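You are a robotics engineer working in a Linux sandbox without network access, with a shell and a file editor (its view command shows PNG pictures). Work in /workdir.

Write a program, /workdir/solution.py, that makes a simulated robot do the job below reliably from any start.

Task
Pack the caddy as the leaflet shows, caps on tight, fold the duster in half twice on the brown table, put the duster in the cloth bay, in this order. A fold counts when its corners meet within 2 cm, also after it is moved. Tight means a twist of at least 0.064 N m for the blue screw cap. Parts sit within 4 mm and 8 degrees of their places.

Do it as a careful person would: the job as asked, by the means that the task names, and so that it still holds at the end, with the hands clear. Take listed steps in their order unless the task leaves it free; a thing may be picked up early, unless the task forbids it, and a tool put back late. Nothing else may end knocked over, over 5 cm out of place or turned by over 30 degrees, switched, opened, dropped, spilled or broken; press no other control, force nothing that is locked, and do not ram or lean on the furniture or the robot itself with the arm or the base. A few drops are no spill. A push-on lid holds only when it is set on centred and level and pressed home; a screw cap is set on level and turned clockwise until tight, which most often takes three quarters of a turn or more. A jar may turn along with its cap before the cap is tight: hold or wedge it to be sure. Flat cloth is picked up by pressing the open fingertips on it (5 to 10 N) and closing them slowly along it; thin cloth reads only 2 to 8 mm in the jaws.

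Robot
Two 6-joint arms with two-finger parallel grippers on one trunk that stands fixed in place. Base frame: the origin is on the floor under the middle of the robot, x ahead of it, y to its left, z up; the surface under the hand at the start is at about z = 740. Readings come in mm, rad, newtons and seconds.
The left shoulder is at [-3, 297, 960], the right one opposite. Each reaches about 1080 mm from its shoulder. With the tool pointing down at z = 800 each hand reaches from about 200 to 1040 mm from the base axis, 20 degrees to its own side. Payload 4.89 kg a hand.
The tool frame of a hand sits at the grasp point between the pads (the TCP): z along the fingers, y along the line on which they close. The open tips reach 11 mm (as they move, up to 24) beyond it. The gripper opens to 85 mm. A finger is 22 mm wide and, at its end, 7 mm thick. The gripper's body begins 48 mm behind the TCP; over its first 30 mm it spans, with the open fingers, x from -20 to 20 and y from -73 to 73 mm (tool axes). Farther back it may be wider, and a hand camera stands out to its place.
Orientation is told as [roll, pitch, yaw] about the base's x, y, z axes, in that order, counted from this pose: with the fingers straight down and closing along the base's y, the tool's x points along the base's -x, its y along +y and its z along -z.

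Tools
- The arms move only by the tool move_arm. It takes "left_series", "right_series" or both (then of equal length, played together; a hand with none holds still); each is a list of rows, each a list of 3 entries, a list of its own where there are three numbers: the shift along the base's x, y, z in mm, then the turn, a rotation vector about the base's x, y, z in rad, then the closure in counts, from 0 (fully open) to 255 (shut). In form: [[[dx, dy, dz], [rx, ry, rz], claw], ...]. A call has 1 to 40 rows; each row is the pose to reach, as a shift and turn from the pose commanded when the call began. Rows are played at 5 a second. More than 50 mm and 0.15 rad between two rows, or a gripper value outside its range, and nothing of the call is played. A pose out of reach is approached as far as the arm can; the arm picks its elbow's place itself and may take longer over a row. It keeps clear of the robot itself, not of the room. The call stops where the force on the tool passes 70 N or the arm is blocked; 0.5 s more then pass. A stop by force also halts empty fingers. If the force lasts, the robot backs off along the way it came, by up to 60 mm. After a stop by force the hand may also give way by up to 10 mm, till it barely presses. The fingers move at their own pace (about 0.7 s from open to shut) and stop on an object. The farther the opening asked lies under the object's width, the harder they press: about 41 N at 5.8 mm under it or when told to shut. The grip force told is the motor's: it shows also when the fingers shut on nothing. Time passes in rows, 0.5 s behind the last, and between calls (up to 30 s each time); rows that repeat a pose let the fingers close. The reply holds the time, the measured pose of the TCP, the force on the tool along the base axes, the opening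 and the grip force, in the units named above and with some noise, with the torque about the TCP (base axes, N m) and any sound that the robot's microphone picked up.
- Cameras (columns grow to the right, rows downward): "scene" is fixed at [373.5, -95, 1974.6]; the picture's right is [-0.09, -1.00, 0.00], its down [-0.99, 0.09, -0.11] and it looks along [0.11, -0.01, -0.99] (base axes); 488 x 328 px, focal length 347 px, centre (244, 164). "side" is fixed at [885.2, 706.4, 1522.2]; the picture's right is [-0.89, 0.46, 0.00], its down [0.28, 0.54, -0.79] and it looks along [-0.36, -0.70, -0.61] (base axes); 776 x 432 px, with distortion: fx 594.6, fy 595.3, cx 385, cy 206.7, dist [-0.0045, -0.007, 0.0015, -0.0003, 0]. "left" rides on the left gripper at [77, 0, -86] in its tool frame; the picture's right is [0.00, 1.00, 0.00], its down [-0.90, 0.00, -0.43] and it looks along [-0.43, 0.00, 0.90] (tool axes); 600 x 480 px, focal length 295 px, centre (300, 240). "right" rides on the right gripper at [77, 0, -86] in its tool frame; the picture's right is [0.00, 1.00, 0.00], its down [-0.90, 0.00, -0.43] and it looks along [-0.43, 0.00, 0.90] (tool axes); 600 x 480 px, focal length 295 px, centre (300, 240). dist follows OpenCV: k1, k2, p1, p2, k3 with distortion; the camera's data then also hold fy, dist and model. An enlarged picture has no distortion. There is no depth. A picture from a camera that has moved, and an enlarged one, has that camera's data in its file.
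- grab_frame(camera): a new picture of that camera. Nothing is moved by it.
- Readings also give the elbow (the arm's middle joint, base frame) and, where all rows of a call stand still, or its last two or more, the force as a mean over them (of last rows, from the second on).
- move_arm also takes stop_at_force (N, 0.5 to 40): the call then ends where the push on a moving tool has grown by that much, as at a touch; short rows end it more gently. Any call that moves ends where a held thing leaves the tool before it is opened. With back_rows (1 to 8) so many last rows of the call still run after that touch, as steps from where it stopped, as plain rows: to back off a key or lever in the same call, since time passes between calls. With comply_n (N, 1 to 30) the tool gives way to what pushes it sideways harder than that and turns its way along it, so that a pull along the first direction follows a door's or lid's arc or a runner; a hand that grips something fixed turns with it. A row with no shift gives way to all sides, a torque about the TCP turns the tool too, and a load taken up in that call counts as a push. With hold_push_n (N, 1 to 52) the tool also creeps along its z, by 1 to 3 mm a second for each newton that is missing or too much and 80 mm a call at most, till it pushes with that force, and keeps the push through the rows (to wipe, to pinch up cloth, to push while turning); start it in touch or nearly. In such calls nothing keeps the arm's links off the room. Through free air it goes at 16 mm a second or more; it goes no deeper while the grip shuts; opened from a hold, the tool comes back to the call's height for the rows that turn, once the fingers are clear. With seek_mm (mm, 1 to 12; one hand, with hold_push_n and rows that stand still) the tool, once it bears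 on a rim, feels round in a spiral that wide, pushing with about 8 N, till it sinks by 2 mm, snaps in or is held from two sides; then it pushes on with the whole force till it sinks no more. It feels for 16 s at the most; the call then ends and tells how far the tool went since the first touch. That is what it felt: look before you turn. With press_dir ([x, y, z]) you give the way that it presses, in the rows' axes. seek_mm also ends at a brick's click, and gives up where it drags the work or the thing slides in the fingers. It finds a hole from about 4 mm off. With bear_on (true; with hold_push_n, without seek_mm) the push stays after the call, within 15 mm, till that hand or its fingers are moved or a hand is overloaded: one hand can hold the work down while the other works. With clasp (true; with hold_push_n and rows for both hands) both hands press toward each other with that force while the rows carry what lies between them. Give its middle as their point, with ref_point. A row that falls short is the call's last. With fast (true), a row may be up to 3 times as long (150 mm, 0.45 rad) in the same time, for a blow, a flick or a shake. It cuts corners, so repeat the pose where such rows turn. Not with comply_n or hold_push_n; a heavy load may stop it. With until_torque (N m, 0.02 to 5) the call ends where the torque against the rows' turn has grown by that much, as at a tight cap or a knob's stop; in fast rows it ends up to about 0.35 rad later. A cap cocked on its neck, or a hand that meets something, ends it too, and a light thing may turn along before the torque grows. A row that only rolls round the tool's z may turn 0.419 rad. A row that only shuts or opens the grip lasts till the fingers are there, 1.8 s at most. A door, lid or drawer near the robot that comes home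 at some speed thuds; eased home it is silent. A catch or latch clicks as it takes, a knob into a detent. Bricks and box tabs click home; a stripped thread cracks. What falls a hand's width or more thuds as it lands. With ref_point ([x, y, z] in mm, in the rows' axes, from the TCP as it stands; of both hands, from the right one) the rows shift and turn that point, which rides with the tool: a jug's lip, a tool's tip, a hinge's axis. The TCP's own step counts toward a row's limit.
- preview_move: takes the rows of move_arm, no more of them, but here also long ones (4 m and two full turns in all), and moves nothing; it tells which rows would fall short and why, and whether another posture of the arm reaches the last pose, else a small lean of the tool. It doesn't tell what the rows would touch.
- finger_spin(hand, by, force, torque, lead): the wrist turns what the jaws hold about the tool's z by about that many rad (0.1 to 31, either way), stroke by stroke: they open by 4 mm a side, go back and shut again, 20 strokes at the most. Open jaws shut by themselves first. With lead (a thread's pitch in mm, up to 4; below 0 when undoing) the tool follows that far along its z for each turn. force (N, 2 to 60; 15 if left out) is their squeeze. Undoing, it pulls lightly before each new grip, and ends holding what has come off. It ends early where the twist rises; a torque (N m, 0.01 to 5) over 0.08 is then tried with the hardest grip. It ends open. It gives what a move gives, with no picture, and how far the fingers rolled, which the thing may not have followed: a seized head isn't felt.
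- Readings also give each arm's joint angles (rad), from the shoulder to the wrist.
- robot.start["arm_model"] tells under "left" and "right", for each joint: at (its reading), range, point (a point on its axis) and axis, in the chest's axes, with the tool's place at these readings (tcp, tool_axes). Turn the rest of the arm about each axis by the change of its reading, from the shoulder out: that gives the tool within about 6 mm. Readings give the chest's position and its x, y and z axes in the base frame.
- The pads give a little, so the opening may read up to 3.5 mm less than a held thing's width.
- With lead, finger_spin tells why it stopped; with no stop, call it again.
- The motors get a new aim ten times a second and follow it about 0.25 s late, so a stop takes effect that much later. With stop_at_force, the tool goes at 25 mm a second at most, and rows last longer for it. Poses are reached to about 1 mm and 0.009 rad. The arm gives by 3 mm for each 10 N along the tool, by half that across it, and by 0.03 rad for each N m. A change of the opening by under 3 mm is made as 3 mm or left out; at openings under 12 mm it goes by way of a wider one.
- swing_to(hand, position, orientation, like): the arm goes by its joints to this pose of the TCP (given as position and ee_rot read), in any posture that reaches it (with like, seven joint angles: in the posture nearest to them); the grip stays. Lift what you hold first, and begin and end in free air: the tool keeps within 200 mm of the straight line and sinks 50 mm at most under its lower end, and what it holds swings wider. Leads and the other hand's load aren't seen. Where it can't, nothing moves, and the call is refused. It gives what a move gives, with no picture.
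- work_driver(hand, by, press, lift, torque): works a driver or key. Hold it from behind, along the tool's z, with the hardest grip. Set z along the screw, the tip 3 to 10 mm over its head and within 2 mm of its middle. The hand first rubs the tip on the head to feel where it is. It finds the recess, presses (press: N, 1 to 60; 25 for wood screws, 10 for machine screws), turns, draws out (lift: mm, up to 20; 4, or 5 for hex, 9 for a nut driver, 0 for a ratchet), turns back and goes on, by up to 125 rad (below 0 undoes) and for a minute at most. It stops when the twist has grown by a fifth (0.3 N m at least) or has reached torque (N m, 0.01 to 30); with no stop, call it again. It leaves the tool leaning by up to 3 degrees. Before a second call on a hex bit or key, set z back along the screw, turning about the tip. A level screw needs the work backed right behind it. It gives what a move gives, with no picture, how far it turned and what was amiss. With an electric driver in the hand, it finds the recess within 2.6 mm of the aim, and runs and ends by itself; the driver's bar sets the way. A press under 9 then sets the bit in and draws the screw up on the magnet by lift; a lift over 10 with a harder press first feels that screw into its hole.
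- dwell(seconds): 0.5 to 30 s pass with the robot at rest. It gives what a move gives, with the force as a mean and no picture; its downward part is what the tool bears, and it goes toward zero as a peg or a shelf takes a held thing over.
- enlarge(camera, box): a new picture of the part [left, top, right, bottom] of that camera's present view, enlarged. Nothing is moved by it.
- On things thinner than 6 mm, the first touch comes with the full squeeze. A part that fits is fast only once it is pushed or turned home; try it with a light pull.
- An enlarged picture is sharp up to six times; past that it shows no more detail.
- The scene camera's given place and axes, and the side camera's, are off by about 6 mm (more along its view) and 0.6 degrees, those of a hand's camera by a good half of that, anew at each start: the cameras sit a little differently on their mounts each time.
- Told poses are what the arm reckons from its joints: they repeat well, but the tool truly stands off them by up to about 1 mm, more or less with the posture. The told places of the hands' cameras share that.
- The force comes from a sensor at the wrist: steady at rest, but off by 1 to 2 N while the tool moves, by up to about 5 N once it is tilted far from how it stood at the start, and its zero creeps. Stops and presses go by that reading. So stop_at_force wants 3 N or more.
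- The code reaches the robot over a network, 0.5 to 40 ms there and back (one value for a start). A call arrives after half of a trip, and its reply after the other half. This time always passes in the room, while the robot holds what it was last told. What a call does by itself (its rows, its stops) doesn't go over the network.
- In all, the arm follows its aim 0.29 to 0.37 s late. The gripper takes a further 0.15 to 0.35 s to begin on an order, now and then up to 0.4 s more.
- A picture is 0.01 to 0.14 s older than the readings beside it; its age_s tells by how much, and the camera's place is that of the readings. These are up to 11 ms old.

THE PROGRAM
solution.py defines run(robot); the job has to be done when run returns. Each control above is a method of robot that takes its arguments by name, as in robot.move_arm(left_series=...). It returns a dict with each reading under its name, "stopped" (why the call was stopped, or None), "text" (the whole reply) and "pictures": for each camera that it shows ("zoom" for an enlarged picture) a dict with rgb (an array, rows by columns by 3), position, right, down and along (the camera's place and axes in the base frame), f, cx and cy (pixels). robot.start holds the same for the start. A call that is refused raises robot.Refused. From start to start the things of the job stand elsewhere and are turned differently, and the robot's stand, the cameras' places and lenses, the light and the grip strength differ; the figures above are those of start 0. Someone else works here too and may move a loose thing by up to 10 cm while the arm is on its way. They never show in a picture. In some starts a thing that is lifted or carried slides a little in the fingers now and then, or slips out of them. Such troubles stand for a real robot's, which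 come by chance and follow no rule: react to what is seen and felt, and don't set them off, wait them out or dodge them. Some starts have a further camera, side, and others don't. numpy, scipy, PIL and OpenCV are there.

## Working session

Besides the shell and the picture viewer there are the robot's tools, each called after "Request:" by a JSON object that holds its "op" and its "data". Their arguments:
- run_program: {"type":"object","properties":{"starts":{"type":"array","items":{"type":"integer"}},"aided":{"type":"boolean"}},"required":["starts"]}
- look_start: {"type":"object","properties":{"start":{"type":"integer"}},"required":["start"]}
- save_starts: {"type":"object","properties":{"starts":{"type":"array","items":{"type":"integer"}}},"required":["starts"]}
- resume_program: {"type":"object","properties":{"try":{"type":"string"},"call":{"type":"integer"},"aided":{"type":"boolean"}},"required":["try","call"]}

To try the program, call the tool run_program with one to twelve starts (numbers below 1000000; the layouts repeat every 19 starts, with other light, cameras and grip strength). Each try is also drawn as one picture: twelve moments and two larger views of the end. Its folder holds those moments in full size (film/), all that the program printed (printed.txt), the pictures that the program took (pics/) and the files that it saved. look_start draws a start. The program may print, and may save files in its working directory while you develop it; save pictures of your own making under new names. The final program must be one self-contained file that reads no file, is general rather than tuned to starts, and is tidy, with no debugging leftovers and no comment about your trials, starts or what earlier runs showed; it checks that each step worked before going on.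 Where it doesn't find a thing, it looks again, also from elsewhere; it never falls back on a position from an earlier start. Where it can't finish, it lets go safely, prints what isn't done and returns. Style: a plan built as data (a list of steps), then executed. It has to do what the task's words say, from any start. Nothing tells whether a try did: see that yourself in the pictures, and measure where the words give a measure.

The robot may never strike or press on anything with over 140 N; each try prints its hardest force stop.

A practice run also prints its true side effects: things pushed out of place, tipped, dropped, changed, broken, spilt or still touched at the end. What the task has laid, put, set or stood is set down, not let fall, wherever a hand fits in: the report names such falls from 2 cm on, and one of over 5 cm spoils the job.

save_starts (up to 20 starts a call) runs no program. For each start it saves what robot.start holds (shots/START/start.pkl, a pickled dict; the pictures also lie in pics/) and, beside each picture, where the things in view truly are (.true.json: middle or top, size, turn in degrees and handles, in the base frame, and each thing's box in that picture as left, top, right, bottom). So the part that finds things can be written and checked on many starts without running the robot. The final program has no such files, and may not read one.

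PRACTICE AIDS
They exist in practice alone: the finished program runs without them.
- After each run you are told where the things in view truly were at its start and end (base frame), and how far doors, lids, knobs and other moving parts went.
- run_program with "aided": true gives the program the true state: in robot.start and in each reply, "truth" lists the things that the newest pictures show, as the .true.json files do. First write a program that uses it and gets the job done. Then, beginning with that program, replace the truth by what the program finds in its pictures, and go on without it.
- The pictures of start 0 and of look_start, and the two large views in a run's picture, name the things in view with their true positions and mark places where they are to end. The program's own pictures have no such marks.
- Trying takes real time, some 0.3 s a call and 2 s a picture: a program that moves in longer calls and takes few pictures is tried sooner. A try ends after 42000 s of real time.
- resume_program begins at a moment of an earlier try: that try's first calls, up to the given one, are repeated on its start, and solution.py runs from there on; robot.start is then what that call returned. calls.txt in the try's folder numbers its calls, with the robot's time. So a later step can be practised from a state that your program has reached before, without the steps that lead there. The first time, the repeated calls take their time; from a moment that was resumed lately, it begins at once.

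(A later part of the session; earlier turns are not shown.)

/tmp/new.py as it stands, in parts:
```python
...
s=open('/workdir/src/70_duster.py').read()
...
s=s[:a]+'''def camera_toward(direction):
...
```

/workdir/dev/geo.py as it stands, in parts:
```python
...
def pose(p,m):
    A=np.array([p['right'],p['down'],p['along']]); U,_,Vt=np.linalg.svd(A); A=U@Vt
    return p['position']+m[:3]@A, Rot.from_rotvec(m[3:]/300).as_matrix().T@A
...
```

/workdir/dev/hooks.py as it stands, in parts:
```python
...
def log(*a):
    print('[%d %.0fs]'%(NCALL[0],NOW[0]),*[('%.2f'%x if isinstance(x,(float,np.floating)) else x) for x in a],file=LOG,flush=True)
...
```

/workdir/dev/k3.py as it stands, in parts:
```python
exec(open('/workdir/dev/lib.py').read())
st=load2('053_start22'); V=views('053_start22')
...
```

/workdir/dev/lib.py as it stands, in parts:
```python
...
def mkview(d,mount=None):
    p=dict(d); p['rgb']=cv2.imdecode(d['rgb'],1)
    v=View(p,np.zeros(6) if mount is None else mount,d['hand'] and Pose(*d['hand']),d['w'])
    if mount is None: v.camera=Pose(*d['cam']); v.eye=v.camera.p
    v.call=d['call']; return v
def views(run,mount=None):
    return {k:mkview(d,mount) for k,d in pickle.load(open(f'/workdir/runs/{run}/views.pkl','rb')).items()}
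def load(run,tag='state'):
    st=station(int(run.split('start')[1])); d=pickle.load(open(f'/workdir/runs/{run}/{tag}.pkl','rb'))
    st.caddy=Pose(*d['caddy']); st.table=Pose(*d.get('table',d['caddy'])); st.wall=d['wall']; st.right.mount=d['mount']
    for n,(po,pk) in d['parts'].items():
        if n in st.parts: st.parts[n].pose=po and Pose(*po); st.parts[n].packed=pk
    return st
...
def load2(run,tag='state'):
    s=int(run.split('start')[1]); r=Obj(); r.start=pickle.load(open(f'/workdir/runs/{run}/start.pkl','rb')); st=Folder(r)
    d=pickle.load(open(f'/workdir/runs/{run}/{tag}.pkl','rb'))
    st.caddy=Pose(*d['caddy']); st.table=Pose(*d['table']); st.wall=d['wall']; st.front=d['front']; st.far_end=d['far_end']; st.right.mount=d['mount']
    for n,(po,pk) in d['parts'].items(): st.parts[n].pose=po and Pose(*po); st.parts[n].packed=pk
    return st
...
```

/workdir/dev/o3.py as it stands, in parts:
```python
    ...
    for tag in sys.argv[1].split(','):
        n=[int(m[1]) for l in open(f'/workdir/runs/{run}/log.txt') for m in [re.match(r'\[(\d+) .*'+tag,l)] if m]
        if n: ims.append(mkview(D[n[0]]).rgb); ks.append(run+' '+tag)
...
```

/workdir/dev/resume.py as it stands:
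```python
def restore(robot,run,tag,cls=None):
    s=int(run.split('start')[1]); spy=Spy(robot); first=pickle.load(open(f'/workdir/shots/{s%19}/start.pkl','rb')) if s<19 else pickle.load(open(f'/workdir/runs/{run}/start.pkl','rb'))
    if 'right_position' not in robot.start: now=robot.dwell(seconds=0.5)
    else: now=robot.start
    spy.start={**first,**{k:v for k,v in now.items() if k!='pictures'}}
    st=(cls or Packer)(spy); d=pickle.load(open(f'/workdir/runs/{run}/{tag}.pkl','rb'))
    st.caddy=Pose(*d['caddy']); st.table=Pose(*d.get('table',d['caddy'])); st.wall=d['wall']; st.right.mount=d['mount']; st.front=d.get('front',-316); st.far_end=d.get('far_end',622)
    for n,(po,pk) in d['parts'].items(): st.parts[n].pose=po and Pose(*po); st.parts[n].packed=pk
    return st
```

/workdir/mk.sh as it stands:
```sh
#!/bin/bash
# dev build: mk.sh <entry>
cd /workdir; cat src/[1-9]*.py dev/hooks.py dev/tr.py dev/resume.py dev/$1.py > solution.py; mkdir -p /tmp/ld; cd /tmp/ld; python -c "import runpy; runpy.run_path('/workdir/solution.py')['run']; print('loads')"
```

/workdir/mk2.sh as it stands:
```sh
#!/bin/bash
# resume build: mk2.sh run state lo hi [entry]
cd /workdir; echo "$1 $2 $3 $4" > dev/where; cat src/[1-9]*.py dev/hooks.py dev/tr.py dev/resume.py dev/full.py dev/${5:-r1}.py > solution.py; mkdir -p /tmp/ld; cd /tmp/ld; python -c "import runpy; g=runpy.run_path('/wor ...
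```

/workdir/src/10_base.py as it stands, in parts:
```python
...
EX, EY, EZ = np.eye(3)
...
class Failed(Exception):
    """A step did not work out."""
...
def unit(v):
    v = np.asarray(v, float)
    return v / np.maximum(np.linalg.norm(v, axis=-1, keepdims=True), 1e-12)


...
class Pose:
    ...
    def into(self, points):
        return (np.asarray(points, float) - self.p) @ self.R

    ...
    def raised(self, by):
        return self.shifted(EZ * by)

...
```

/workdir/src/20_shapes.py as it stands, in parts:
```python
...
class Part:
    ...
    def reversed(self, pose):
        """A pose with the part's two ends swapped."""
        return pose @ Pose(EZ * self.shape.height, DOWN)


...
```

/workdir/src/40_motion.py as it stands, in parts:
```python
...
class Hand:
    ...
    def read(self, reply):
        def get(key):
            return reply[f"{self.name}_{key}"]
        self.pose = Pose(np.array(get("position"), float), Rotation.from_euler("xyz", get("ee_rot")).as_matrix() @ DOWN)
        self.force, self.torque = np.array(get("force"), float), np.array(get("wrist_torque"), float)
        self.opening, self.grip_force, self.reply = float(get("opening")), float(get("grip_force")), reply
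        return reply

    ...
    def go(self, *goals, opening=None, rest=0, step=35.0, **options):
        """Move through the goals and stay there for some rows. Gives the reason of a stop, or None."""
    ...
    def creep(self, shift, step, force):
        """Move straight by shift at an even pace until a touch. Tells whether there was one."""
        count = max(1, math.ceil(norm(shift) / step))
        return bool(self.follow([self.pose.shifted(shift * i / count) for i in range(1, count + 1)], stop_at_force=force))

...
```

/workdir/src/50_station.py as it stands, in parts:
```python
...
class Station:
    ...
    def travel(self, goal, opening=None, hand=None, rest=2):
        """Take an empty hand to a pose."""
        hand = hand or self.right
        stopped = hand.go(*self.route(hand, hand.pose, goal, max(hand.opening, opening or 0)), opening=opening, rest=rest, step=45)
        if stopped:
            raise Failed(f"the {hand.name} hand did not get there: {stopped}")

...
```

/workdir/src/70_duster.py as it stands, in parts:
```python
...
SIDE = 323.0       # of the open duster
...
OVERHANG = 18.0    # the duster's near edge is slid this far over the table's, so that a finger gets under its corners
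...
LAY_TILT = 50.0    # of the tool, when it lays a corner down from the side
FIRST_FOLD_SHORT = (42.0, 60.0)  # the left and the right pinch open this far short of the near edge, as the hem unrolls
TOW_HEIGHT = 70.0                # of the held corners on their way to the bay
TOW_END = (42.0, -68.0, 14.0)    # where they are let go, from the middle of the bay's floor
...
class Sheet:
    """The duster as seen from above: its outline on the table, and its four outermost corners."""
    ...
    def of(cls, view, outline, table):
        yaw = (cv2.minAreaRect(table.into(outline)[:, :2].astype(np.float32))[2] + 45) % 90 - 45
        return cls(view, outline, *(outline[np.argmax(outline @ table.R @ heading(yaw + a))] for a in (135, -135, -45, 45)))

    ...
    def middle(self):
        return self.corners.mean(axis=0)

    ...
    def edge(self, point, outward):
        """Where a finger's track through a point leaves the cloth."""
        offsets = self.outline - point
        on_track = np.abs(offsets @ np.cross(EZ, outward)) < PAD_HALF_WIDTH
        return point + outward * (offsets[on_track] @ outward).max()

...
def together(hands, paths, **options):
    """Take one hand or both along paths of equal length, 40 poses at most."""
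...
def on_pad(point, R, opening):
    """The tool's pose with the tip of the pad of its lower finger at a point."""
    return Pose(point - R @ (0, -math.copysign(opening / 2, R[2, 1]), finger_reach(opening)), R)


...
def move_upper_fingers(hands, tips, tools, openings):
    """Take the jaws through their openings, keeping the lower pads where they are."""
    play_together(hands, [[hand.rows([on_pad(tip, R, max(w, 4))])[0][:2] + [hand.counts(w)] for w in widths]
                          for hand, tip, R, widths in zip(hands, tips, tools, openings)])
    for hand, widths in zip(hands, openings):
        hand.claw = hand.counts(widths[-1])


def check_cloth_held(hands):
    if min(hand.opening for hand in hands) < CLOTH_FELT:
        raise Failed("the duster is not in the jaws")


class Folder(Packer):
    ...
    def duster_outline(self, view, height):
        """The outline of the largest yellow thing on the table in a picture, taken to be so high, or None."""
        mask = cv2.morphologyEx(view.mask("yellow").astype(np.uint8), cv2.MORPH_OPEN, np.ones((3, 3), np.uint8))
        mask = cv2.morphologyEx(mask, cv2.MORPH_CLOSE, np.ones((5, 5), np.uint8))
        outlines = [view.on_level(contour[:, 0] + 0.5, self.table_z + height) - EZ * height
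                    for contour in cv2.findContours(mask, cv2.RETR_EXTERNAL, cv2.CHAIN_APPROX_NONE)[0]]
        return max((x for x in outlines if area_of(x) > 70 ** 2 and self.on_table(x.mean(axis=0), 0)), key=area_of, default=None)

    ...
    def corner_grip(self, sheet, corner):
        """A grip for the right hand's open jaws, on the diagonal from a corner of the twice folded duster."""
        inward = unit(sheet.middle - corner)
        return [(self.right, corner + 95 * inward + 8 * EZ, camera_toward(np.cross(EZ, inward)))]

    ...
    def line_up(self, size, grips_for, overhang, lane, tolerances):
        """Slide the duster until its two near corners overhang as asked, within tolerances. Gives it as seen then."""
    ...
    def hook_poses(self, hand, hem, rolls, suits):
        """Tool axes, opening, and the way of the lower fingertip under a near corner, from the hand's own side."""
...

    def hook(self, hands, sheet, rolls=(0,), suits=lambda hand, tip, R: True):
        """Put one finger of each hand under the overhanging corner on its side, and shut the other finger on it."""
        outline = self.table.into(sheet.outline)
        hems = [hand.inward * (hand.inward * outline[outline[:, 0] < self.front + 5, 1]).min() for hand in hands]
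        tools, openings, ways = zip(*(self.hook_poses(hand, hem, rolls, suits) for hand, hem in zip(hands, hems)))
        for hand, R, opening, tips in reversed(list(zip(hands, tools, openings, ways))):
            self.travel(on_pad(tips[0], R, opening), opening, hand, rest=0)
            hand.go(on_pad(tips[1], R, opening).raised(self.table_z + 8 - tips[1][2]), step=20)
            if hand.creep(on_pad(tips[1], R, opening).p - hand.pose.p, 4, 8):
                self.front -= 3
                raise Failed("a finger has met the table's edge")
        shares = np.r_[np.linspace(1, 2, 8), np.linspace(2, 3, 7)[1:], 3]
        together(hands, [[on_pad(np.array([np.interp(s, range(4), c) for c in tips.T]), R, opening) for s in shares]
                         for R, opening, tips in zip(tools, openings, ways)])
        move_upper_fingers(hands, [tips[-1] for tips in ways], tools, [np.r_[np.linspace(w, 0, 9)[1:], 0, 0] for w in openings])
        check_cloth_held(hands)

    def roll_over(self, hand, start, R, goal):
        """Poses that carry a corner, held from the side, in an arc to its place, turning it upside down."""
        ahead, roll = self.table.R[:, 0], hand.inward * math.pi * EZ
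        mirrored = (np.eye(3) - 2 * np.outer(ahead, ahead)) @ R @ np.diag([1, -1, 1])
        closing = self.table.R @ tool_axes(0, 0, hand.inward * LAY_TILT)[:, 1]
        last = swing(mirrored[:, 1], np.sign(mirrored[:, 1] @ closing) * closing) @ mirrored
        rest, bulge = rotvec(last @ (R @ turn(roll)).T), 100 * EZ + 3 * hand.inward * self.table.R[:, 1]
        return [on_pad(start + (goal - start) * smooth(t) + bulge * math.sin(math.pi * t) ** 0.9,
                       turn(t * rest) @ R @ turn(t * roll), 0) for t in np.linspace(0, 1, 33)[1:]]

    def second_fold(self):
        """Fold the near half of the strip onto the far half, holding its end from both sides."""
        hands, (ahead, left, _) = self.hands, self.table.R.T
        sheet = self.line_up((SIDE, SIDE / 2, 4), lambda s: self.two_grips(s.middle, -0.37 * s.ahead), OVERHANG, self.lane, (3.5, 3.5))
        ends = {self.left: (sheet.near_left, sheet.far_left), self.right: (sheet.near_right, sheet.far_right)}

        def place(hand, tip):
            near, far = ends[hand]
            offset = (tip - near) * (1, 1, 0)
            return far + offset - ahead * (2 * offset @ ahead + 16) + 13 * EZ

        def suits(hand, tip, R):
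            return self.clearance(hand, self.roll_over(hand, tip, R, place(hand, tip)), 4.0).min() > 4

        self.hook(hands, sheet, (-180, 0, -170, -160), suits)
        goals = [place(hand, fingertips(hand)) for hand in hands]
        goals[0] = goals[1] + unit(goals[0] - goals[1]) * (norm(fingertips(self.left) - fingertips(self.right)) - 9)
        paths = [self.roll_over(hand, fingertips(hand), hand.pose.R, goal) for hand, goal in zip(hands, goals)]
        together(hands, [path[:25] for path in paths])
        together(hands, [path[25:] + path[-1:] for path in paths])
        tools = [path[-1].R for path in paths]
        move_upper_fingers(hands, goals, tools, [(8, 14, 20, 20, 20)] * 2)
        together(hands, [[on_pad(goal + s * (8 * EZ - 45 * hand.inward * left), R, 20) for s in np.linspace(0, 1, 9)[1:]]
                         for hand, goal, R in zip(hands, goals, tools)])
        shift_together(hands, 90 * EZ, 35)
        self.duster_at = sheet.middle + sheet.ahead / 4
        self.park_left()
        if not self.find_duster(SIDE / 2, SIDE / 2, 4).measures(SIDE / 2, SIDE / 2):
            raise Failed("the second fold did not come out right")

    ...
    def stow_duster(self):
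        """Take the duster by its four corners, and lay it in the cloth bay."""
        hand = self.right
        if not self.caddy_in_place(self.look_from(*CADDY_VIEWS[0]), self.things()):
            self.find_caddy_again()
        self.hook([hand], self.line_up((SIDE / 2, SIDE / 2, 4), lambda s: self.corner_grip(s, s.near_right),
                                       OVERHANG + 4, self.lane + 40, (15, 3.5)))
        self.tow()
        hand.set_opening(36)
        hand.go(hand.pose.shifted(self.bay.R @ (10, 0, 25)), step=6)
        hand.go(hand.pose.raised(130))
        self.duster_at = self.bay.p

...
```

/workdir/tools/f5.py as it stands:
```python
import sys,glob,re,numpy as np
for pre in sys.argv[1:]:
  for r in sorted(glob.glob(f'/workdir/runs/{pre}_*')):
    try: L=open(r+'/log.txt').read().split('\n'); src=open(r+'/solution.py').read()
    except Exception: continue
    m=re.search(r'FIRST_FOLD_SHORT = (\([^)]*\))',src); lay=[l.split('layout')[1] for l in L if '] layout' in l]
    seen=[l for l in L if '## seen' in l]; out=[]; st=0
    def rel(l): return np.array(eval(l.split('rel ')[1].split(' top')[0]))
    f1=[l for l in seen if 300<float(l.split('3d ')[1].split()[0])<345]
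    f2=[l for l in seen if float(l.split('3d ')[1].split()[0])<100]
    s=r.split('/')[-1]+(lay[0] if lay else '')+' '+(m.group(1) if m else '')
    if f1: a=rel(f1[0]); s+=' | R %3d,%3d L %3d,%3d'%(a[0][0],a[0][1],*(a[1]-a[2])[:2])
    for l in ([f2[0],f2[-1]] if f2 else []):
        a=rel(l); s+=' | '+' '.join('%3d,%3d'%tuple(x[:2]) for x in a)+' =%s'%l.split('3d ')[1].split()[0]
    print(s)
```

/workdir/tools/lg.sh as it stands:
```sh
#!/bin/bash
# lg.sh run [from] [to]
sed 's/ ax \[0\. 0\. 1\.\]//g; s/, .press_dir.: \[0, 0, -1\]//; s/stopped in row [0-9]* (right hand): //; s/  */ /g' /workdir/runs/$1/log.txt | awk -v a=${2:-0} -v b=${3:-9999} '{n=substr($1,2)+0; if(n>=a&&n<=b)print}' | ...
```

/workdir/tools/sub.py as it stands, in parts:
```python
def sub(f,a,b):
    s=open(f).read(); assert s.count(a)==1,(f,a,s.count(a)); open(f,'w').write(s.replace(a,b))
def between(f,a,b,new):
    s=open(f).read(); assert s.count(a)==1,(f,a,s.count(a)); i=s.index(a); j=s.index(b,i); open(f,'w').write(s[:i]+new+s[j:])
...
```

```bash
cd /workdir && cat > /tmp/e2.py <<'E'
exec(open('/workdir/tools/sub.py').read())
sub(D,'FIRST_FOLD_SHORT = (42.0, 60.0)','FIRST_FOLD_SHORT = (39.5, 60.5)')
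between(D,'    def hook(self, hands, sheet','    def roll_over(','''    def hook(self, hand, sheet, rolls=(0,), suits=lambda hand, tip, R: True):
        """Put one finger under the overhanging corner on the hand's side, and shut the other finger on it."""
        outline = self.table.into(sheet.outline)
        hem = hand.inward * (hand.inward * outline[outline[:, 0] < self.front + 5, 1]).min()
        R, opening, tips = self.hook_poses(hand, hem, rolls, suits)
        self.travel(on_pad(tips[0], R, opening), opening, hand, rest=0)
        hand.go(on_pad(tips[1], R, opening).raised(self.table_z + 8 - tips[1][2]), step=20)
        if hand.creep(on_pad(tips[1], R, opening).p - hand.pose.p, 4, 8):
            self.front -= 3
            raise Failed("a finger has met the table's edge")
        shares = np.r_[np.linspace(1, 2, 8), np.linspace(2, 3, 7)[1:], 3]
        together([hand], [[on_pad(np.array([np.interp(s, range(4), c) for c in tips.T]), R, opening) for s in shares]])
        move_upper_fingers([hand], [tips[-1]], [R], [np.r_[np.linspace(opening, 0, 9)[1:], 0, 0]])
        check_cloth_held([hand])

''')
sub(D,'''        self.hook(hands, sheet, (-180, 0, -170, -160), suits)
''','''        for hand in reversed(hands):  # one by one: there is no room between the corners for two open grippers
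            self.hook(hand, sheet, (-180, 0, -170, -160), suits)
''')
sub(D,'''        self.hook([hand], self.line_up((SIDE / 2, SIDE / 2, 4), lambda s: self.corner_grip(s, s.near_right),
                                       OVERHANG + 4, self.lane + 40, (15, 3.5)))''','''        self.hook(hand, self.line_up((SIDE / 2, SIDE / 2, 4), lambda s: self.corner_grip(s, s.near_right),
                                     OVERHANG + 4, self.lane + 40, (15, 3.5)))''')
E
cat tools/sub.py; python /tmp/e2.py; sed -n '/def hook(/,/def roll_over/p' src/70_duster.py; ls dev; cat dev/f5.py 2>/dev/null | head -30
```

```text
def sub(f,a,b):
    s=open(f).read(); assert s.count(a)==1,(f,a,s.count(a)); open(f,'w').write(s.replace(a,b))
def between(f,a,b,new):
    s=open(f).read(); assert s.count(a)==1,(f,a,s.count(a)); i=s.index(a); j=s.index(b,i); open(f,'w').write(s[:i]+new+s[j:])
B,H,V,M,S,P,D,L=['/workdir/src/'+x+'.py' for x in ('10_base','20_shapes','30_vision','40_motion','50_station','60_packing','70_duster','90_plan')]
    def hook(self, hand, sheet, rolls=(0,), suits=lambda hand, tip, R: True):
        """Put one finger under the overhanging corner on the hand's side, and shut the other finger on it."""
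        outline = self.table.into(sheet.outline)
        hem = hand.inward * (hand.inward * outline[outline[:, 0] < self.front + 5, 1]).min()
        R, opening, tips = self.hook_poses(hand, hem, rolls, suits)
        self.travel(on_pad(tips[0], R, opening), opening, hand, rest=0)
        hand.go(on_pad(tips[1], R, opening).raised(self.table_z + 8 - tips[1][2]), step=20)
        if hand.creep(on_pad(tips[1], R, opening).p - hand.pose.p, 4, 8):
            self.front -= 3
            raise Failed("a finger has met the table's edge")
        shares = np.r_[np.linspace(1, 2, 8), np.linspace(2, 3, 7)[1:], 3]
        together([hand], [[on_pad(np.array([np.interp(s, range(4), c) for c in tips.T]), R, opening) for s in shares]])
        move_upper_fingers([hand], [tips[-1]], [R], [np.r_[np.linspace(opening, 0, 9)[1:], 0, 0]])
        check_cloth_held([hand])

    def roll_over(self, hand, start, R, goal):
cl.py
cloth.py
colstat.py
d0.py
d0b.py
d1.py
d2.py
d3.py
d4.py
d5.py
d6.py
d7.py
d8.py
d9.py
e1.py
e2.py
e3.py
e4.py
e5.py
e6.py
f2.py
f3.py
f4.py
f5.py
f6.py
full.py
g1.py
g2.py
g3.py
g4.py
g5.py
g6.py
geo.py
h1.py
h2.py
h3.py
h4.py
h5.py
h6.py
h7.py
holdset.py
hooks.py
hx.py
k1.py
k2.py
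k3.py
lib.py
m0.npy
mini.py
o1.py
o2.py
o3.py
old70.py
old70b.py
old70c.py
old70d.py
p1.py
p2.py
pin.py
pk.py
prof.py
prof2.py
prof3.py
prof4.py
r1.py
r2.py
resume.py
s1.py
t1.py
t10.py
t11.py
t2.py
t3.py
t4.py
t5.py
t6.py
t7.py
t8.py
t9.py
tr.py
trd.py
two.py
v.py
v2.py
v3.py
v4.py
v5.py
variant
vv.py
where
exec(open('/workdir/dev/full.py').read().split('def run(')[0])
exec('def shot('+open('/workdir/dev/h6.py').read().split('def shot(')[1].split('def run(')[0].replace('(-350,-120)','(-350,20)').replace('(240,620)','(220,560)'))
def run(robot):
    RUN='042_start15'; n=sorted(glob.glob(f'/workdir/runs/{RUN}/duster_*.pkl'))[0][-7:-4]
    st=restore(robot,RUN,'state_'+n,Folder); st.__dict__.update(pickle.load(open(f'/workdir/runs/{RUN}/duster_{n}.pkl','rb')))
    o=play_together
    def g(hands,series,**k):
        r=o(hands,series,**k)
        if len(series[0])>6 or len(series[0])==5: shot(st,'%d L%s w%s'%(len(series[0]),st.table.into(fingertips(st.left)).round(),st.left.opening))
        return r
    globals()['play_together']=g
    try:
        st.second_fold(); save2(st); st.grip_corners()
    except Exception as e: log('CRASH',traceback.format_exc()); print('CRASH',repr(e)[:200])
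    done(st)
```

```bash
cd /workdir && cat dev/f4.py | tail -20; cat dev/f3.py | tail -12
```

```text
exec(open('/workdir/dev/full.py').read().split('def run(')[0])
def run(robot):
    st=Folder(Spy(robot)); variant(layout())
    try:
        quick(st); st.draw_to_edge(); st.first_fold(); save2(st); st.second_fold(); save2(st); st.grip_corners(); PEEK[0]=None
        st.right.go(st.right.pose.shifted(np.array([30,-40,60.]))); peek(st,'lifted')
    except Exception as e: log('CRASH',traceback.format_exc()); print('CRASH',repr(e)[:200])
    finally: done(st)
    if pre: L.go(L.pose.raised(pre),step=10)
    ts=np.r_[smooth(np.linspace(0,1,11)[1:]),1]
    together(hs,[[h.pose.shifted(t*(way*sweep+EZ*r)) for t in ts] for h,r in zip(hs,(rise,0))]); pk('swept')
    shift_together(hs,90*EZ,35,0); st.duster_at=(sheet.middle+ (place+target)/2)/2
    L.go(L.pose.shifted(-way*100)); st.park_left()
def run(robot):
    st=Folder(Spy(robot)); V=eval(open('/workdir/dev/variant').read()).get(layout(),{}); log('layout',0,V)
    try:
        quick(st); st.draw_to_edge(); st.first_fold(); save2(st); fold2(st,**V); st.grip_corners(); PEEK[0]=None
        st.right.go(st.right.pose.shifted(np.array([30,-40,60.]))); peek(st,'lifted')
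    except Exception as e: log('CRASH',traceback.format_exc()); print('CRASH',repr(e)[:200])
    finally: done(st)
```

```bash
cd /workdir && cat dev/r1.py; grep -n "=====" runs/057_start26/log.txt | tail -9; ls runs/057_start26/state_*; grep  "=====" runs/057_start29/log.txt | tail -8; grep  "=====" runs/057_start41/log.txt | tail -8
```

```text
def run(robot):
    R,T=open('/workdir/dev/where').read().split()[:2]; lo,hi=map(int,open('/workdir/dev/where').read().split()[2:])
    st=restore(robot,R,T,Folder)
    f=f'/workdir/runs/{R}/{T.replace("state","duster")}.pkl'
    if os.path.exists(f): st.duster_at=pickle.load(open(f,'rb'))['duster_at']
    try: steps(st,PLAN[lo:hi])
    except Exception as e: log('CRASH',traceback.format_exc()); print('CRASH',repr(e)[:200])
    finally: done(st)
126:[200 427s] ===== stand the black brush in the right socket
145:[231 496s] ===== stand the blue brush in the left socket
163:[259 554s] ===== find the duster and the table's end
166:[262 560s] ===== fold the duster in half
177:[287 644s] ===== turn the duster lengthwise
184:[299 683s] ===== fold the duster in half again
200:[319 760s] ===== fold the duster in half again
223:[338 830s] ===== fold the duster in half again
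246:[357 900s] ===== fold the duster in half again
runs/057_start26/state_024.pkl
runs/057_start26/state_038.pkl
runs/057_start26/state_052.pkl
runs/057_start26/state_066.pkl
runs/057_start26/state_080.pkl
runs/057_start26/state_094.pkl
runs/057_start26/state_111.pkl
runs/057_start26/state_128.pkl
runs/057_start26/state_200.pkl
runs/057_start26/state_231.pkl
runs/057_start26/state_259.pkl
runs/057_start26/state_262.pkl
runs/057_start26/state_287.pkl
runs/057_start26/state_299.pkl
[342 707s] ===== stand the blue brush in the left socket
[369 764s] ===== find the duster and the table's end
[372 773s] ===== fold the duster in half
[398 856s] ===== turn the duster lengthwise
[410 895s] ===== fold the duster in half again
[430 972s] ===== fold the duster in half again
[449 1043s] ===== fold the duster in half again
[480 1156s] ===== fold the duster in half again
[237 502s] ===== stand the blue brush in the left socket
[264 558s] ===== find the duster and the table's end
[267 566s] ===== fold the duster in half
[293 654s] ===== turn the duster lengthwise
[303 689s] ===== fold the duster in half again
[337 802s] ===== turn the duster's corners to the table's edge
[345 822s] ===== lay the duster in the cloth bay
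[360 868s] ===== see that the duster lies within the bay
```

```bash
cd /workdir && ./mk2.sh 057_start26 state_262 13 19 r1
```

```text
loads ['fold the duster in half', 'turn the duster lengthwise', 'fold the duster in half again', "turn the duster's corners to the table's edge", 'lay the duster in the cloth bay', 'see that the duster lies within the bay']
```

Request:
{"op": "resume_program", "data": {"try": "057_start26", "call": 262, "aided": true}}

```text
start 26: the program ran to its end; ended at 835 s after 87 calls; force stops 0; side effects: none; picture: runs/058_start26/film.png
truly, at the start (base frame, mm): dropper bottle middle [461.0, -157.0, 785.0], turned -103.0 degrees; red spray can middle [311.0, -93.0, 793.0], turned 116.0 degrees; dust blower middle [427.0, -336.0, 796.0], turned -159.0 degrees; polish jar middle [452.0, -419.0, 764.0], turned -75.0 degrees; swab tube middle [486.0, -579.0, 778.0], turned 178.0 degrees; soft dusting brush middle [340.0, -473.0, 759.0], turned -8.0 degrees; stiff flux brush middle [376.0, -478.0, 759.0], turned -8.0 degrees; blue screw cap middle [468.0, -216.0, 750.0], turned -124.0 degrees; red snap cap middle [345.0, -271.0, 755.0], turned 174.0 degrees; green push cap middle [337.0, -332.0, 748.0], turned 151.0 degrees; duster middle [533.0, 80.0, 741.0], its own corners [[368.0, 249.0, 742.0], [367.0, -74.0, 741.0], [690.0, -82.0, 741.0], [691.0, 241.0, 741.0]], 100% lying open; brown table top [644.0, -170.0, 740.0], turned -90.0 degrees; cloth bay top [609.0, -283.0, 746.0], turned -90.0 degrees; brush rest middle [361.0, -461.0, 749.0], turned -98.0 degrees; teal caddy middle [609.0, -360.0, 766.0], turned -90.0 degrees
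truly, at the end (base frame, mm): dropper bottle middle [541.0, -427.0, 791.0], turned -126.0 degrees; red spray can middle [540.0, -499.0, 799.0], turned 116.0 degrees; dust blower middle [608.0, -428.0, 802.0], turned -159.0 degrees; polish jar middle [609.0, -501.0, 770.0], turned -75.0 degrees; swab tube middle [676.0, -500.0, 784.0], turned 179.0 degrees; soft dusting brush middle [680.0, -408.0, 816.0], turned -50.0 degrees; stiff flux brush middle [680.0, -452.0, 816.0], turned -4.0 degrees; blue screw cap middle [541.0, -427.0, 831.0], turned -143.0 degrees; red snap cap middle [540.0, -499.0, 844.0], turned 174.0 degrees; green push cap middle [676.0, -500.0, 820.0], turned 153.0 degrees; duster middle [619.0, -280.0, 751.0], its own corners [[692.0, -369.0, 747.0], [690.0, -354.0, 747.0], [697.0, -352.0, 748.0], [691.0, -363.0, 747.0]], 27% lying open; brown table top [644.0, -170.0, 740.0], turned -90.0 degrees; cloth bay top [609.0, -283.0, 746.0], turned -90.0 degrees; cleaning kit leaflet middle [830.0, -310.0, 873.0], turned -89.0 degrees; teal caddy middle [609.0, -360.0, 766.0], turned -90.0 degrees; label middle [552.0, 375.0, 815.0], turned -90.0 degrees
truly, parts that move: mailer right inner wall turns from 90 (shut) to 0 (open) degrees: 0 at the start, 0 to 0 on the way, 0 at the end; mailer right wall top turns from 90 (shut) to 0 (open) degrees: 0 at the start, 0 to 0 on the way, 0 at the end
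```

```bash
cd /workdir && W=200 tools/lg.sh 058_start26 | grep -v "misfit"
```

```text
[0 560s] ===== fold the duster in half
[2 563s] ## seen 323x321 3d 462 c1 [-241, 286, 1] rel [[323, -8, 0], [324, 315, 0], [1, 323, 1]] top 743 open 1.00 w 84.90
[7 582s] move_arm {'hold_push_n': 7.0} -> [392. -17.6 765.5] F [ 0.4 -0.4 4.6] Tz 0.01 w 0.00
[8 584s] move_arm {'hold_push_n': 7.0} -> [392.3 -17.3 765.5] F [1.2 0. 2.5] Tz 0.00 w 0.00
[9 586s] move_arm {'hold_push_n': 7.0} -> [392.5 -17.3 765.6] F [1.3 0.3 3.6] Tz 0.02 w 0.00
[10 589s] move_arm {'hold_push_n': 7.0} -> [327.8 -24.9 765.4] F [3. 0.7 7.9] Tz 0.02 w 0.00
[14 603s] ## seen 322x322 3d 462 c1 [-305, 278, 1] rel [[324, -3, 0], [320, 321, 0], [-4, 323, 1]] top 743 open 1.00 w 84.30
[19 620s] move_arm {'hold_push_n': 7.0} -> [612. -19.3 764.1] F [ 0.7 -0.3 6.1] Tz 0.02 w 36.00
[20 623s] move_arm {'hold_push_n': 7.0} -> [594.4 -19.3 765.5] F [3. 0.6 7.3] Tz 0.02 w 2.80
[20 623s] pinched 2.50 2.80
[27 648s] ## seen 159x326 3d 327 c1 [-300, 278, 1] rel [[2, -4, 11], [-2, 311, 14], [-3, 323, 1]] top 756 open 0.52 w 84.30
[27 648s] ===== turn the duster lengthwise
[29 649s] ## seen 158x327 3d 327 c1 [-300, 278, 1] rel [[2, -4, 11], [-2, 311, 14], [-3, 323, 1]] top 756 open 0.52 w 84.30
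[34 666s] move_arm {'hold_push_n': 7.0} -> [388.7 -46.8 765.8] F [-1.6 -1.6 12. ] Tz 0.01 w 0.00
[35 675s] move_arm {'hold_push_n': 7.0} -> [559.1 17.2 765.9] F [-0.2 -2. 7. ] Tz -0.01 w 0.00
[37 683s] ===== fold the duster in half again
[40 695s] ## seen 328x158 3d 330 c1 [-11, 296, 1] rel [[5, 3, 11], [-312, -12, 14], [-324, -13, -1]] top 756 open 0.52 w 84.90
[40 695s] hook 281.80 z [-0. 0.5 -0.87] x [ 1. 0. -0.] 85.00 [-328. 296.3 -21.65]
[44 710s] move_arm {'stop_at_force': 8} -> [278.9 -64.8 748.5] F [1.4 1.1 0. ] Tz 0.11 w 84.90
[46 716s] hooked 84.90 2.50
[46 716s] hook 444.37 z [ 0. -0.5 -0.87] x [ 1. 0. -0.] 85.00 [-328. 429.87 -21.65]
[50 732s] move_arm {'stop_at_force': 8} -> [279.3 71.2 748.7] F [ 2.1 -1.4 0. ] Tz -0.15 w 84.90
[52 739s] hooked 3.70 2.50
[55 747s] P down c1 (-20,297,1) rel (5,1,5) (-26,5,34) (-3,4,32) 3d 43 R (-5,28,12) w 3.10 1.90 Fy 3.2 x -1.00 -1.00
[61 762s] ## seen 153x164 3d 13 c1 [-20, 297, 1] rel [[5, 1, 1], [-2, -10, 3], [9, -6, 0]] top 769 open 0.27 w 84.90
[61 762s] ===== turn the duster's corners to the table's edge
[63 764s] ## seen 153x164 3d 13 c1 [-20, 297, 1] rel [[5, 1, 1], [-2, -10, 3], [9, -6, 0]] top 769 open 0.27 w 84.90
[67 772s] move_arm {'hold_push_n': 7.0} -> [528.5 -0.3 754.3] F [-0.9 -1.1 8.4] Tz 0.00 w 85.60
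[68 781s] move_arm {'hold_push_n': 7.0} -> [340.8 26.3 753.7] F [ 3.3 -0.3 7.2] Tz 0.00 w 85.90
[69 782s] move_arm {} -> the held thing left the tool; the commanded pose is now the measured one [340. 25.8 801.7] F [ 1.4 0.5 -0.5] Tz -0.01 w 84.90
[70 784s] ===== lay the duster in the cloth bay
[74 795s] ## seen 165x152 3d 13 c1 [-331, 330, -4] rel [[1, -5, 1], [-9, 3, -2], [-9, -6, -3]] top 767 open 0.27 w 84.90
[74 795s] hook 322.42 z [-0. 0.5 -0.87] x [-1. -0. 0.] 85.00 [-328. 336.92 -21.65]
[77 803s] move_arm {'stop_at_force': 8} -> [279.1 -23.9 749. ] F [1.6 0.8 0.2] Tz 0.13 w 84.90
[79 809s] hooked 84.90 4.70
[82 823s] P towed c1 (45,14,46) rel (0,3,8) (-3,-10,6) (-6,-15,14) 3d 21 R (-3,-4,-26) w 84.90 4.00 Fy 0.9 x -1.00 -0.25
[85 829s] ===== see that the duster lies within the bay
[87 835s] ## seen 148x165 3d 18 c1 [82, 5, 7] rel [[7, 2, 1], [1, -9, 0], [2, -15, 0]] top 774 open 0.27 w 84.90
[87 835s] ## end [10.98 1.27 5.25]
[87 835s] END real 1000s
```

```bash
cd /workdir && cat > dev/o4.py <<'E'
exec(open('/workdir/dev/lib.py').read())
import re
rows=[]
for run in sorted(glob.glob('/workdir/runs/057_*')+glob.glob('/workdir/runs/049_*')):
    run=run.split('/')[-1]; L=open(f'/workdir/runs/{run}/log.txt').read().split('\n')
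    ip=[i for i,l in enumerate(L) if 'pinched' in l]
    if not ip: continue
    ip=ip[-1]; before=[l for l in L[:ip] if '## seen' in l][-1]; after=[l for l in L[ip:] if '## seen' in l][0]
    n=int(before[1:].split()[0]); n2=int(after[1:].split()[0]); st=load2(run); D=pickle.load(open(f'/workdir/runs/{run}/views.pkl','rb'))
    v=mkview(D[n]); c=np.array(D[n]['corners']); c2=np.array(D[n2]['corners'])
    sh=Sheet.of(v,st.duster_outline(v,1.0),st.table); inset=62
    across=unit(sh.far_left-sh.far_right); way=np.cross(EZ,across)
    e=[sh.edge(p,-way) for p in (sh.far_left-inset*across,sh.far_right+inset*across)]
    pl=[sh.edge(p-4*across,way) for p in (sh.near_left-inset*across,sh.near_right+inset*across)]
    def off(p,a,b): return float((p-a)[:2]@unit(np.cross(EZ,a-b))[:2])
    eo=[-off(p,c[3],c[2]) for p in e]; po=[off(p,c[0],c[1]) for p in pl]
    ta=unit(c[0]-c[1]); tw=np.cross(ta,EZ)
    R=(c2[2]-c2[1]); Lf=(c2[3]-c2[0]); a2=unit((c2[0]-c2[1])*(1,1,0)); w2=np.cross(a2,EZ)
    nsl=sum('## seen' in l for l in L[:ip])
    print(run,'lay',int(run.split('start')[1])%19,'n',nsl,'yaw %.1f'%math.degrees(math.atan2(-ta[0],ta[1])),'shear %.1f'%((c[2]-c[1])@ta),'len %.0f %.0f'%((c[3]-c[0])@tw,(c[2]-c[1])@tw),'far',np.round(eo,1),'near',np.round(po,1),'w',L[ip].split('pinched')[1],'moved',np.round([(c2[0]-c[0])@tw,(c2[1]-c[1])@tw]),'-> L %.0f R %.0f L-R %.0f'%(Lf@w2,R@w2,(Lf-R)@w2),'y',np.round([Lf@a2,R@a2]), 'mid',sh.middle[:2].round())
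E
python dev/o4.py
```

```text
049_start20 lay 1 n 3 yaw 0.2 shear -7.0 len 323 323 far [4.4 3.3] near [-4.8 -2.1] w  3.10 2.70 moved [6. 6.] -> L 3 R -4 L-R 7 y [-3.  6.] mid [515.  74.]
049_start21 lay 2 n 3 yaw 0.7 shear -7.0 len 323 323 far [4.4 2.3] near [-5.1 -1.4] w  2.90 2.90 moved [5. 5.] -> L 1 R -2 L-R 3 y [-8. -3.] mid [462.  76.]
049_start22 lay 3 n 3 yaw -0.2 shear -7.0 len 323 324 far [6.1 3.5] near [-4.  -2.2] w  3.00 2.20 moved [7. 7.] -> L 1 R -11 L-R 12 y [-2.  4.] mid [614.  25.]
049_start23 lay 4 n 3 yaw -0.2 shear -7.0 len 324 323 far [4.6 2.9] near [-4.1 -1.3] w  3.20 2.50 moved [6. 5.] -> L 1 R -5 L-R 6 y [-6. -0.] mid [614.  75.]
049_start24 lay 5 n 3 yaw 0.9 shear -6.0 len 323 323 far [3.5 1.8] near [-4.5 -1.4] w  2.40 2.00 moved [3. 4.] -> L 4 R 1 L-R 3 y [-9. -3.] mid [513.  24.]
049_start26 lay 7 n 3 yaw 0.9 shear -6.0 len 323 323 far [3.6 1.2] near [-5.  -1.4] w  2.50 2.50 moved [7. 5.] -> L -3 R 1 L-R -4 y [-11.  -4.] mid [463.  79.]
049_start27 lay 8 n 3 yaw 0.2 shear -7.0 len 323 323 far [3.8 1.2] near [-4.3 -2.5] w  2.40 2.40 moved [6. 6.] -> L 4 R -7 L-R 11 y [-4.  9.] mid [615.  24.]
049_start29 lay 10 n 3 yaw -0.4 shear -6.0 len 323 324 far [3.2 0.9] near [-5.1 -1.9] w  4.10 2.80 moved [5. 5.] -> L 3 R -1 L-R 4 y [-10.  -3.] mid [461. -23.]
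049_start31 lay 12 n 3 yaw 0.4 shear -6.0 len 323 324 far [2.9 1.1] near [-2.9 -0.4] w  4.10 2.90 moved [0. 6.] -> L -2 R -4 L-R 2 y [-9. -1.] mid [613. -75.]
049_start35 lay 16 n 3 yaw -0.2 shear -8.0 len 324 323 far [4.8 2.1] near [-6.6 -2.4] w  2.50 2.50 moved [-3.  6.] -> L 3 R -2 L-R 5 y [-9. -1.] mid [461.  28.]
049_start36 lay 17 n 3 yaw 0.5 shear -6.0 len 323 323 far [4.6 2.6] near [-4.8 -2.2] w  2.80 3.20 moved [6. 6.] -> L -1 R -5 L-R 4 y [-7.  1.] mid [563. -22.]
049_start38 lay 0 n 3 yaw 0.9 shear -7.0 len 323 323 far [4.5 2.2] near [-4.3 -1.7] w  2.40 2.80 moved [5. 6.] -> L 2 R -8 L-R 10 y [-4.  3.] mid [562.  77.]
057_start21 lay 2 n 3 yaw 0.4 shear -7.0 len 323 323 far [4.9 3. ] near [-5.1 -2.6] w  2.90 3.20 moved [5. 4.] -> L 5 R -2 L-R 7 y [-5.  2.] mid [462.  76.]
057_start22 lay 3 n 3 yaw -0.2 shear -7.0 len 323 323 far [7.1 4.4] near [-4.5 -1.5] w  2.20 1.90 moved [6. 7.] -> L 6 R -9 L-R 15 y [-1.  8.] mid [616.  26.]
057_start26 lay 7 n 3 yaw 0.7 shear -7.0 len 324 323 far [3.  1.1] near [-5.2 -1.9] w  2.50 2.50 moved [7. 6.] -> L 1 R 1 L-R -0 y [-9. -4.] mid [462.  78.]
057_start27 lay 8 n 3 yaw -0.0 shear -7.0 len 324 323 far [2.6 1.5] near [-4.6 -1.7] w  2.40 2.40 moved [6. 6.] -> L 4 R -3 L-R 7 y [-8.  4.] mid [615.  24.]
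057_start29 lay 10 n 3 yaw -0.7 shear -6.0 len 323 323 far [4.  1.4] near [-4.9 -1.5] w  4.10 2.80 moved [6. 5.] -> L 3 R -1 L-R 4 y [-9.  1.] mid [461. -23.]
057_start31 lay 12 n 3 yaw 0.4 shear -7.0 len 323 323 far [2.9 1.4] near [-3.1  0.1] w  4.10 3.10 moved [-10.   6.] -> L 3 R -0 L-R 3 y [-8. -1.] mid [612. -75.]
057_start35 lay 16 n 3 yaw -0.4 shear -7.0 len 323 323 far [4.8 2.6] near [-6.6 -3. ] w  2.50 2.50 moved [6. 5.] -> L 2 R 3 L-R -1 y [-10.  -3.] mid [463.  26.]
057_start39 lay 1 n 3 yaw 0.7 shear -8.0 len 323 323 far [5.7 3.2] near [-5.5 -2.6] w  2.40 2.70 moved [8. 6.] -> L 3 R -5 L-R 8 y [-5.  3.] mid [515.  77.]
057_start41 lay 3 n 3 yaw -0.4 shear -7.0 len 324 324 far [4.2 1.7] near [-6.2 -3.9] w  2.40 2.70 moved [6. 8.] -> L 7 R -6 L-R 13 y [-3.  5.] mid [614.  26.]
057_start43 lay 5 n 3 yaw 0.7 shear -7.0 len 324 324 far [3.7 1.5] near [-5.3 -1.8] w  2.90 2.90 moved [5. 5.] -> L 1 R -2 L-R 3 y [-9. -2.] mid [513.  28.]
057_start44 lay 6 n 3 yaw -0.0 shear -7.0 len 323 323 far [4.4 1.6] near [-6.2 -3. ] w  2.80 2.80 moved [6. 5.] -> L 5 R -2 L-R 7 y [-4.  2.] mid [611.  24.]
057_start55 lay 17 n 3 yaw 0.4 shear -6.0 len 324 323 far [3.1 2.2] near [-3.5 -1.8] w  4.40 2.90 moved [6. 5.] -> L 3 R -1 L-R 4 y [-9.  4.] mid [564. -23.]
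```

```bash
cd /workdir && cat > /tmp/e3.py <<'E'
exec(open('/workdir/tools/sub.py').read())
sub(D,'''            return far + offset - ahead * (2 * offset @ ahead + 16) + 13 * EZ
''','''            return far + offset - 2 * ahead * (offset @ ahead) + self.table.R @ SECOND_FOLD_END
''')
sub(D,'''TOW_HEIGHT = 70.0 ''','''SECOND_FOLD_END = (-16.0, 3.5, 13.0)  # where the held corners are let go, from their places; they drop forward and outward
TOW_HEIGHT = 70.0 ''')
E
python /tmp/e3.py; ./mk.sh full
```

```text
loads
```

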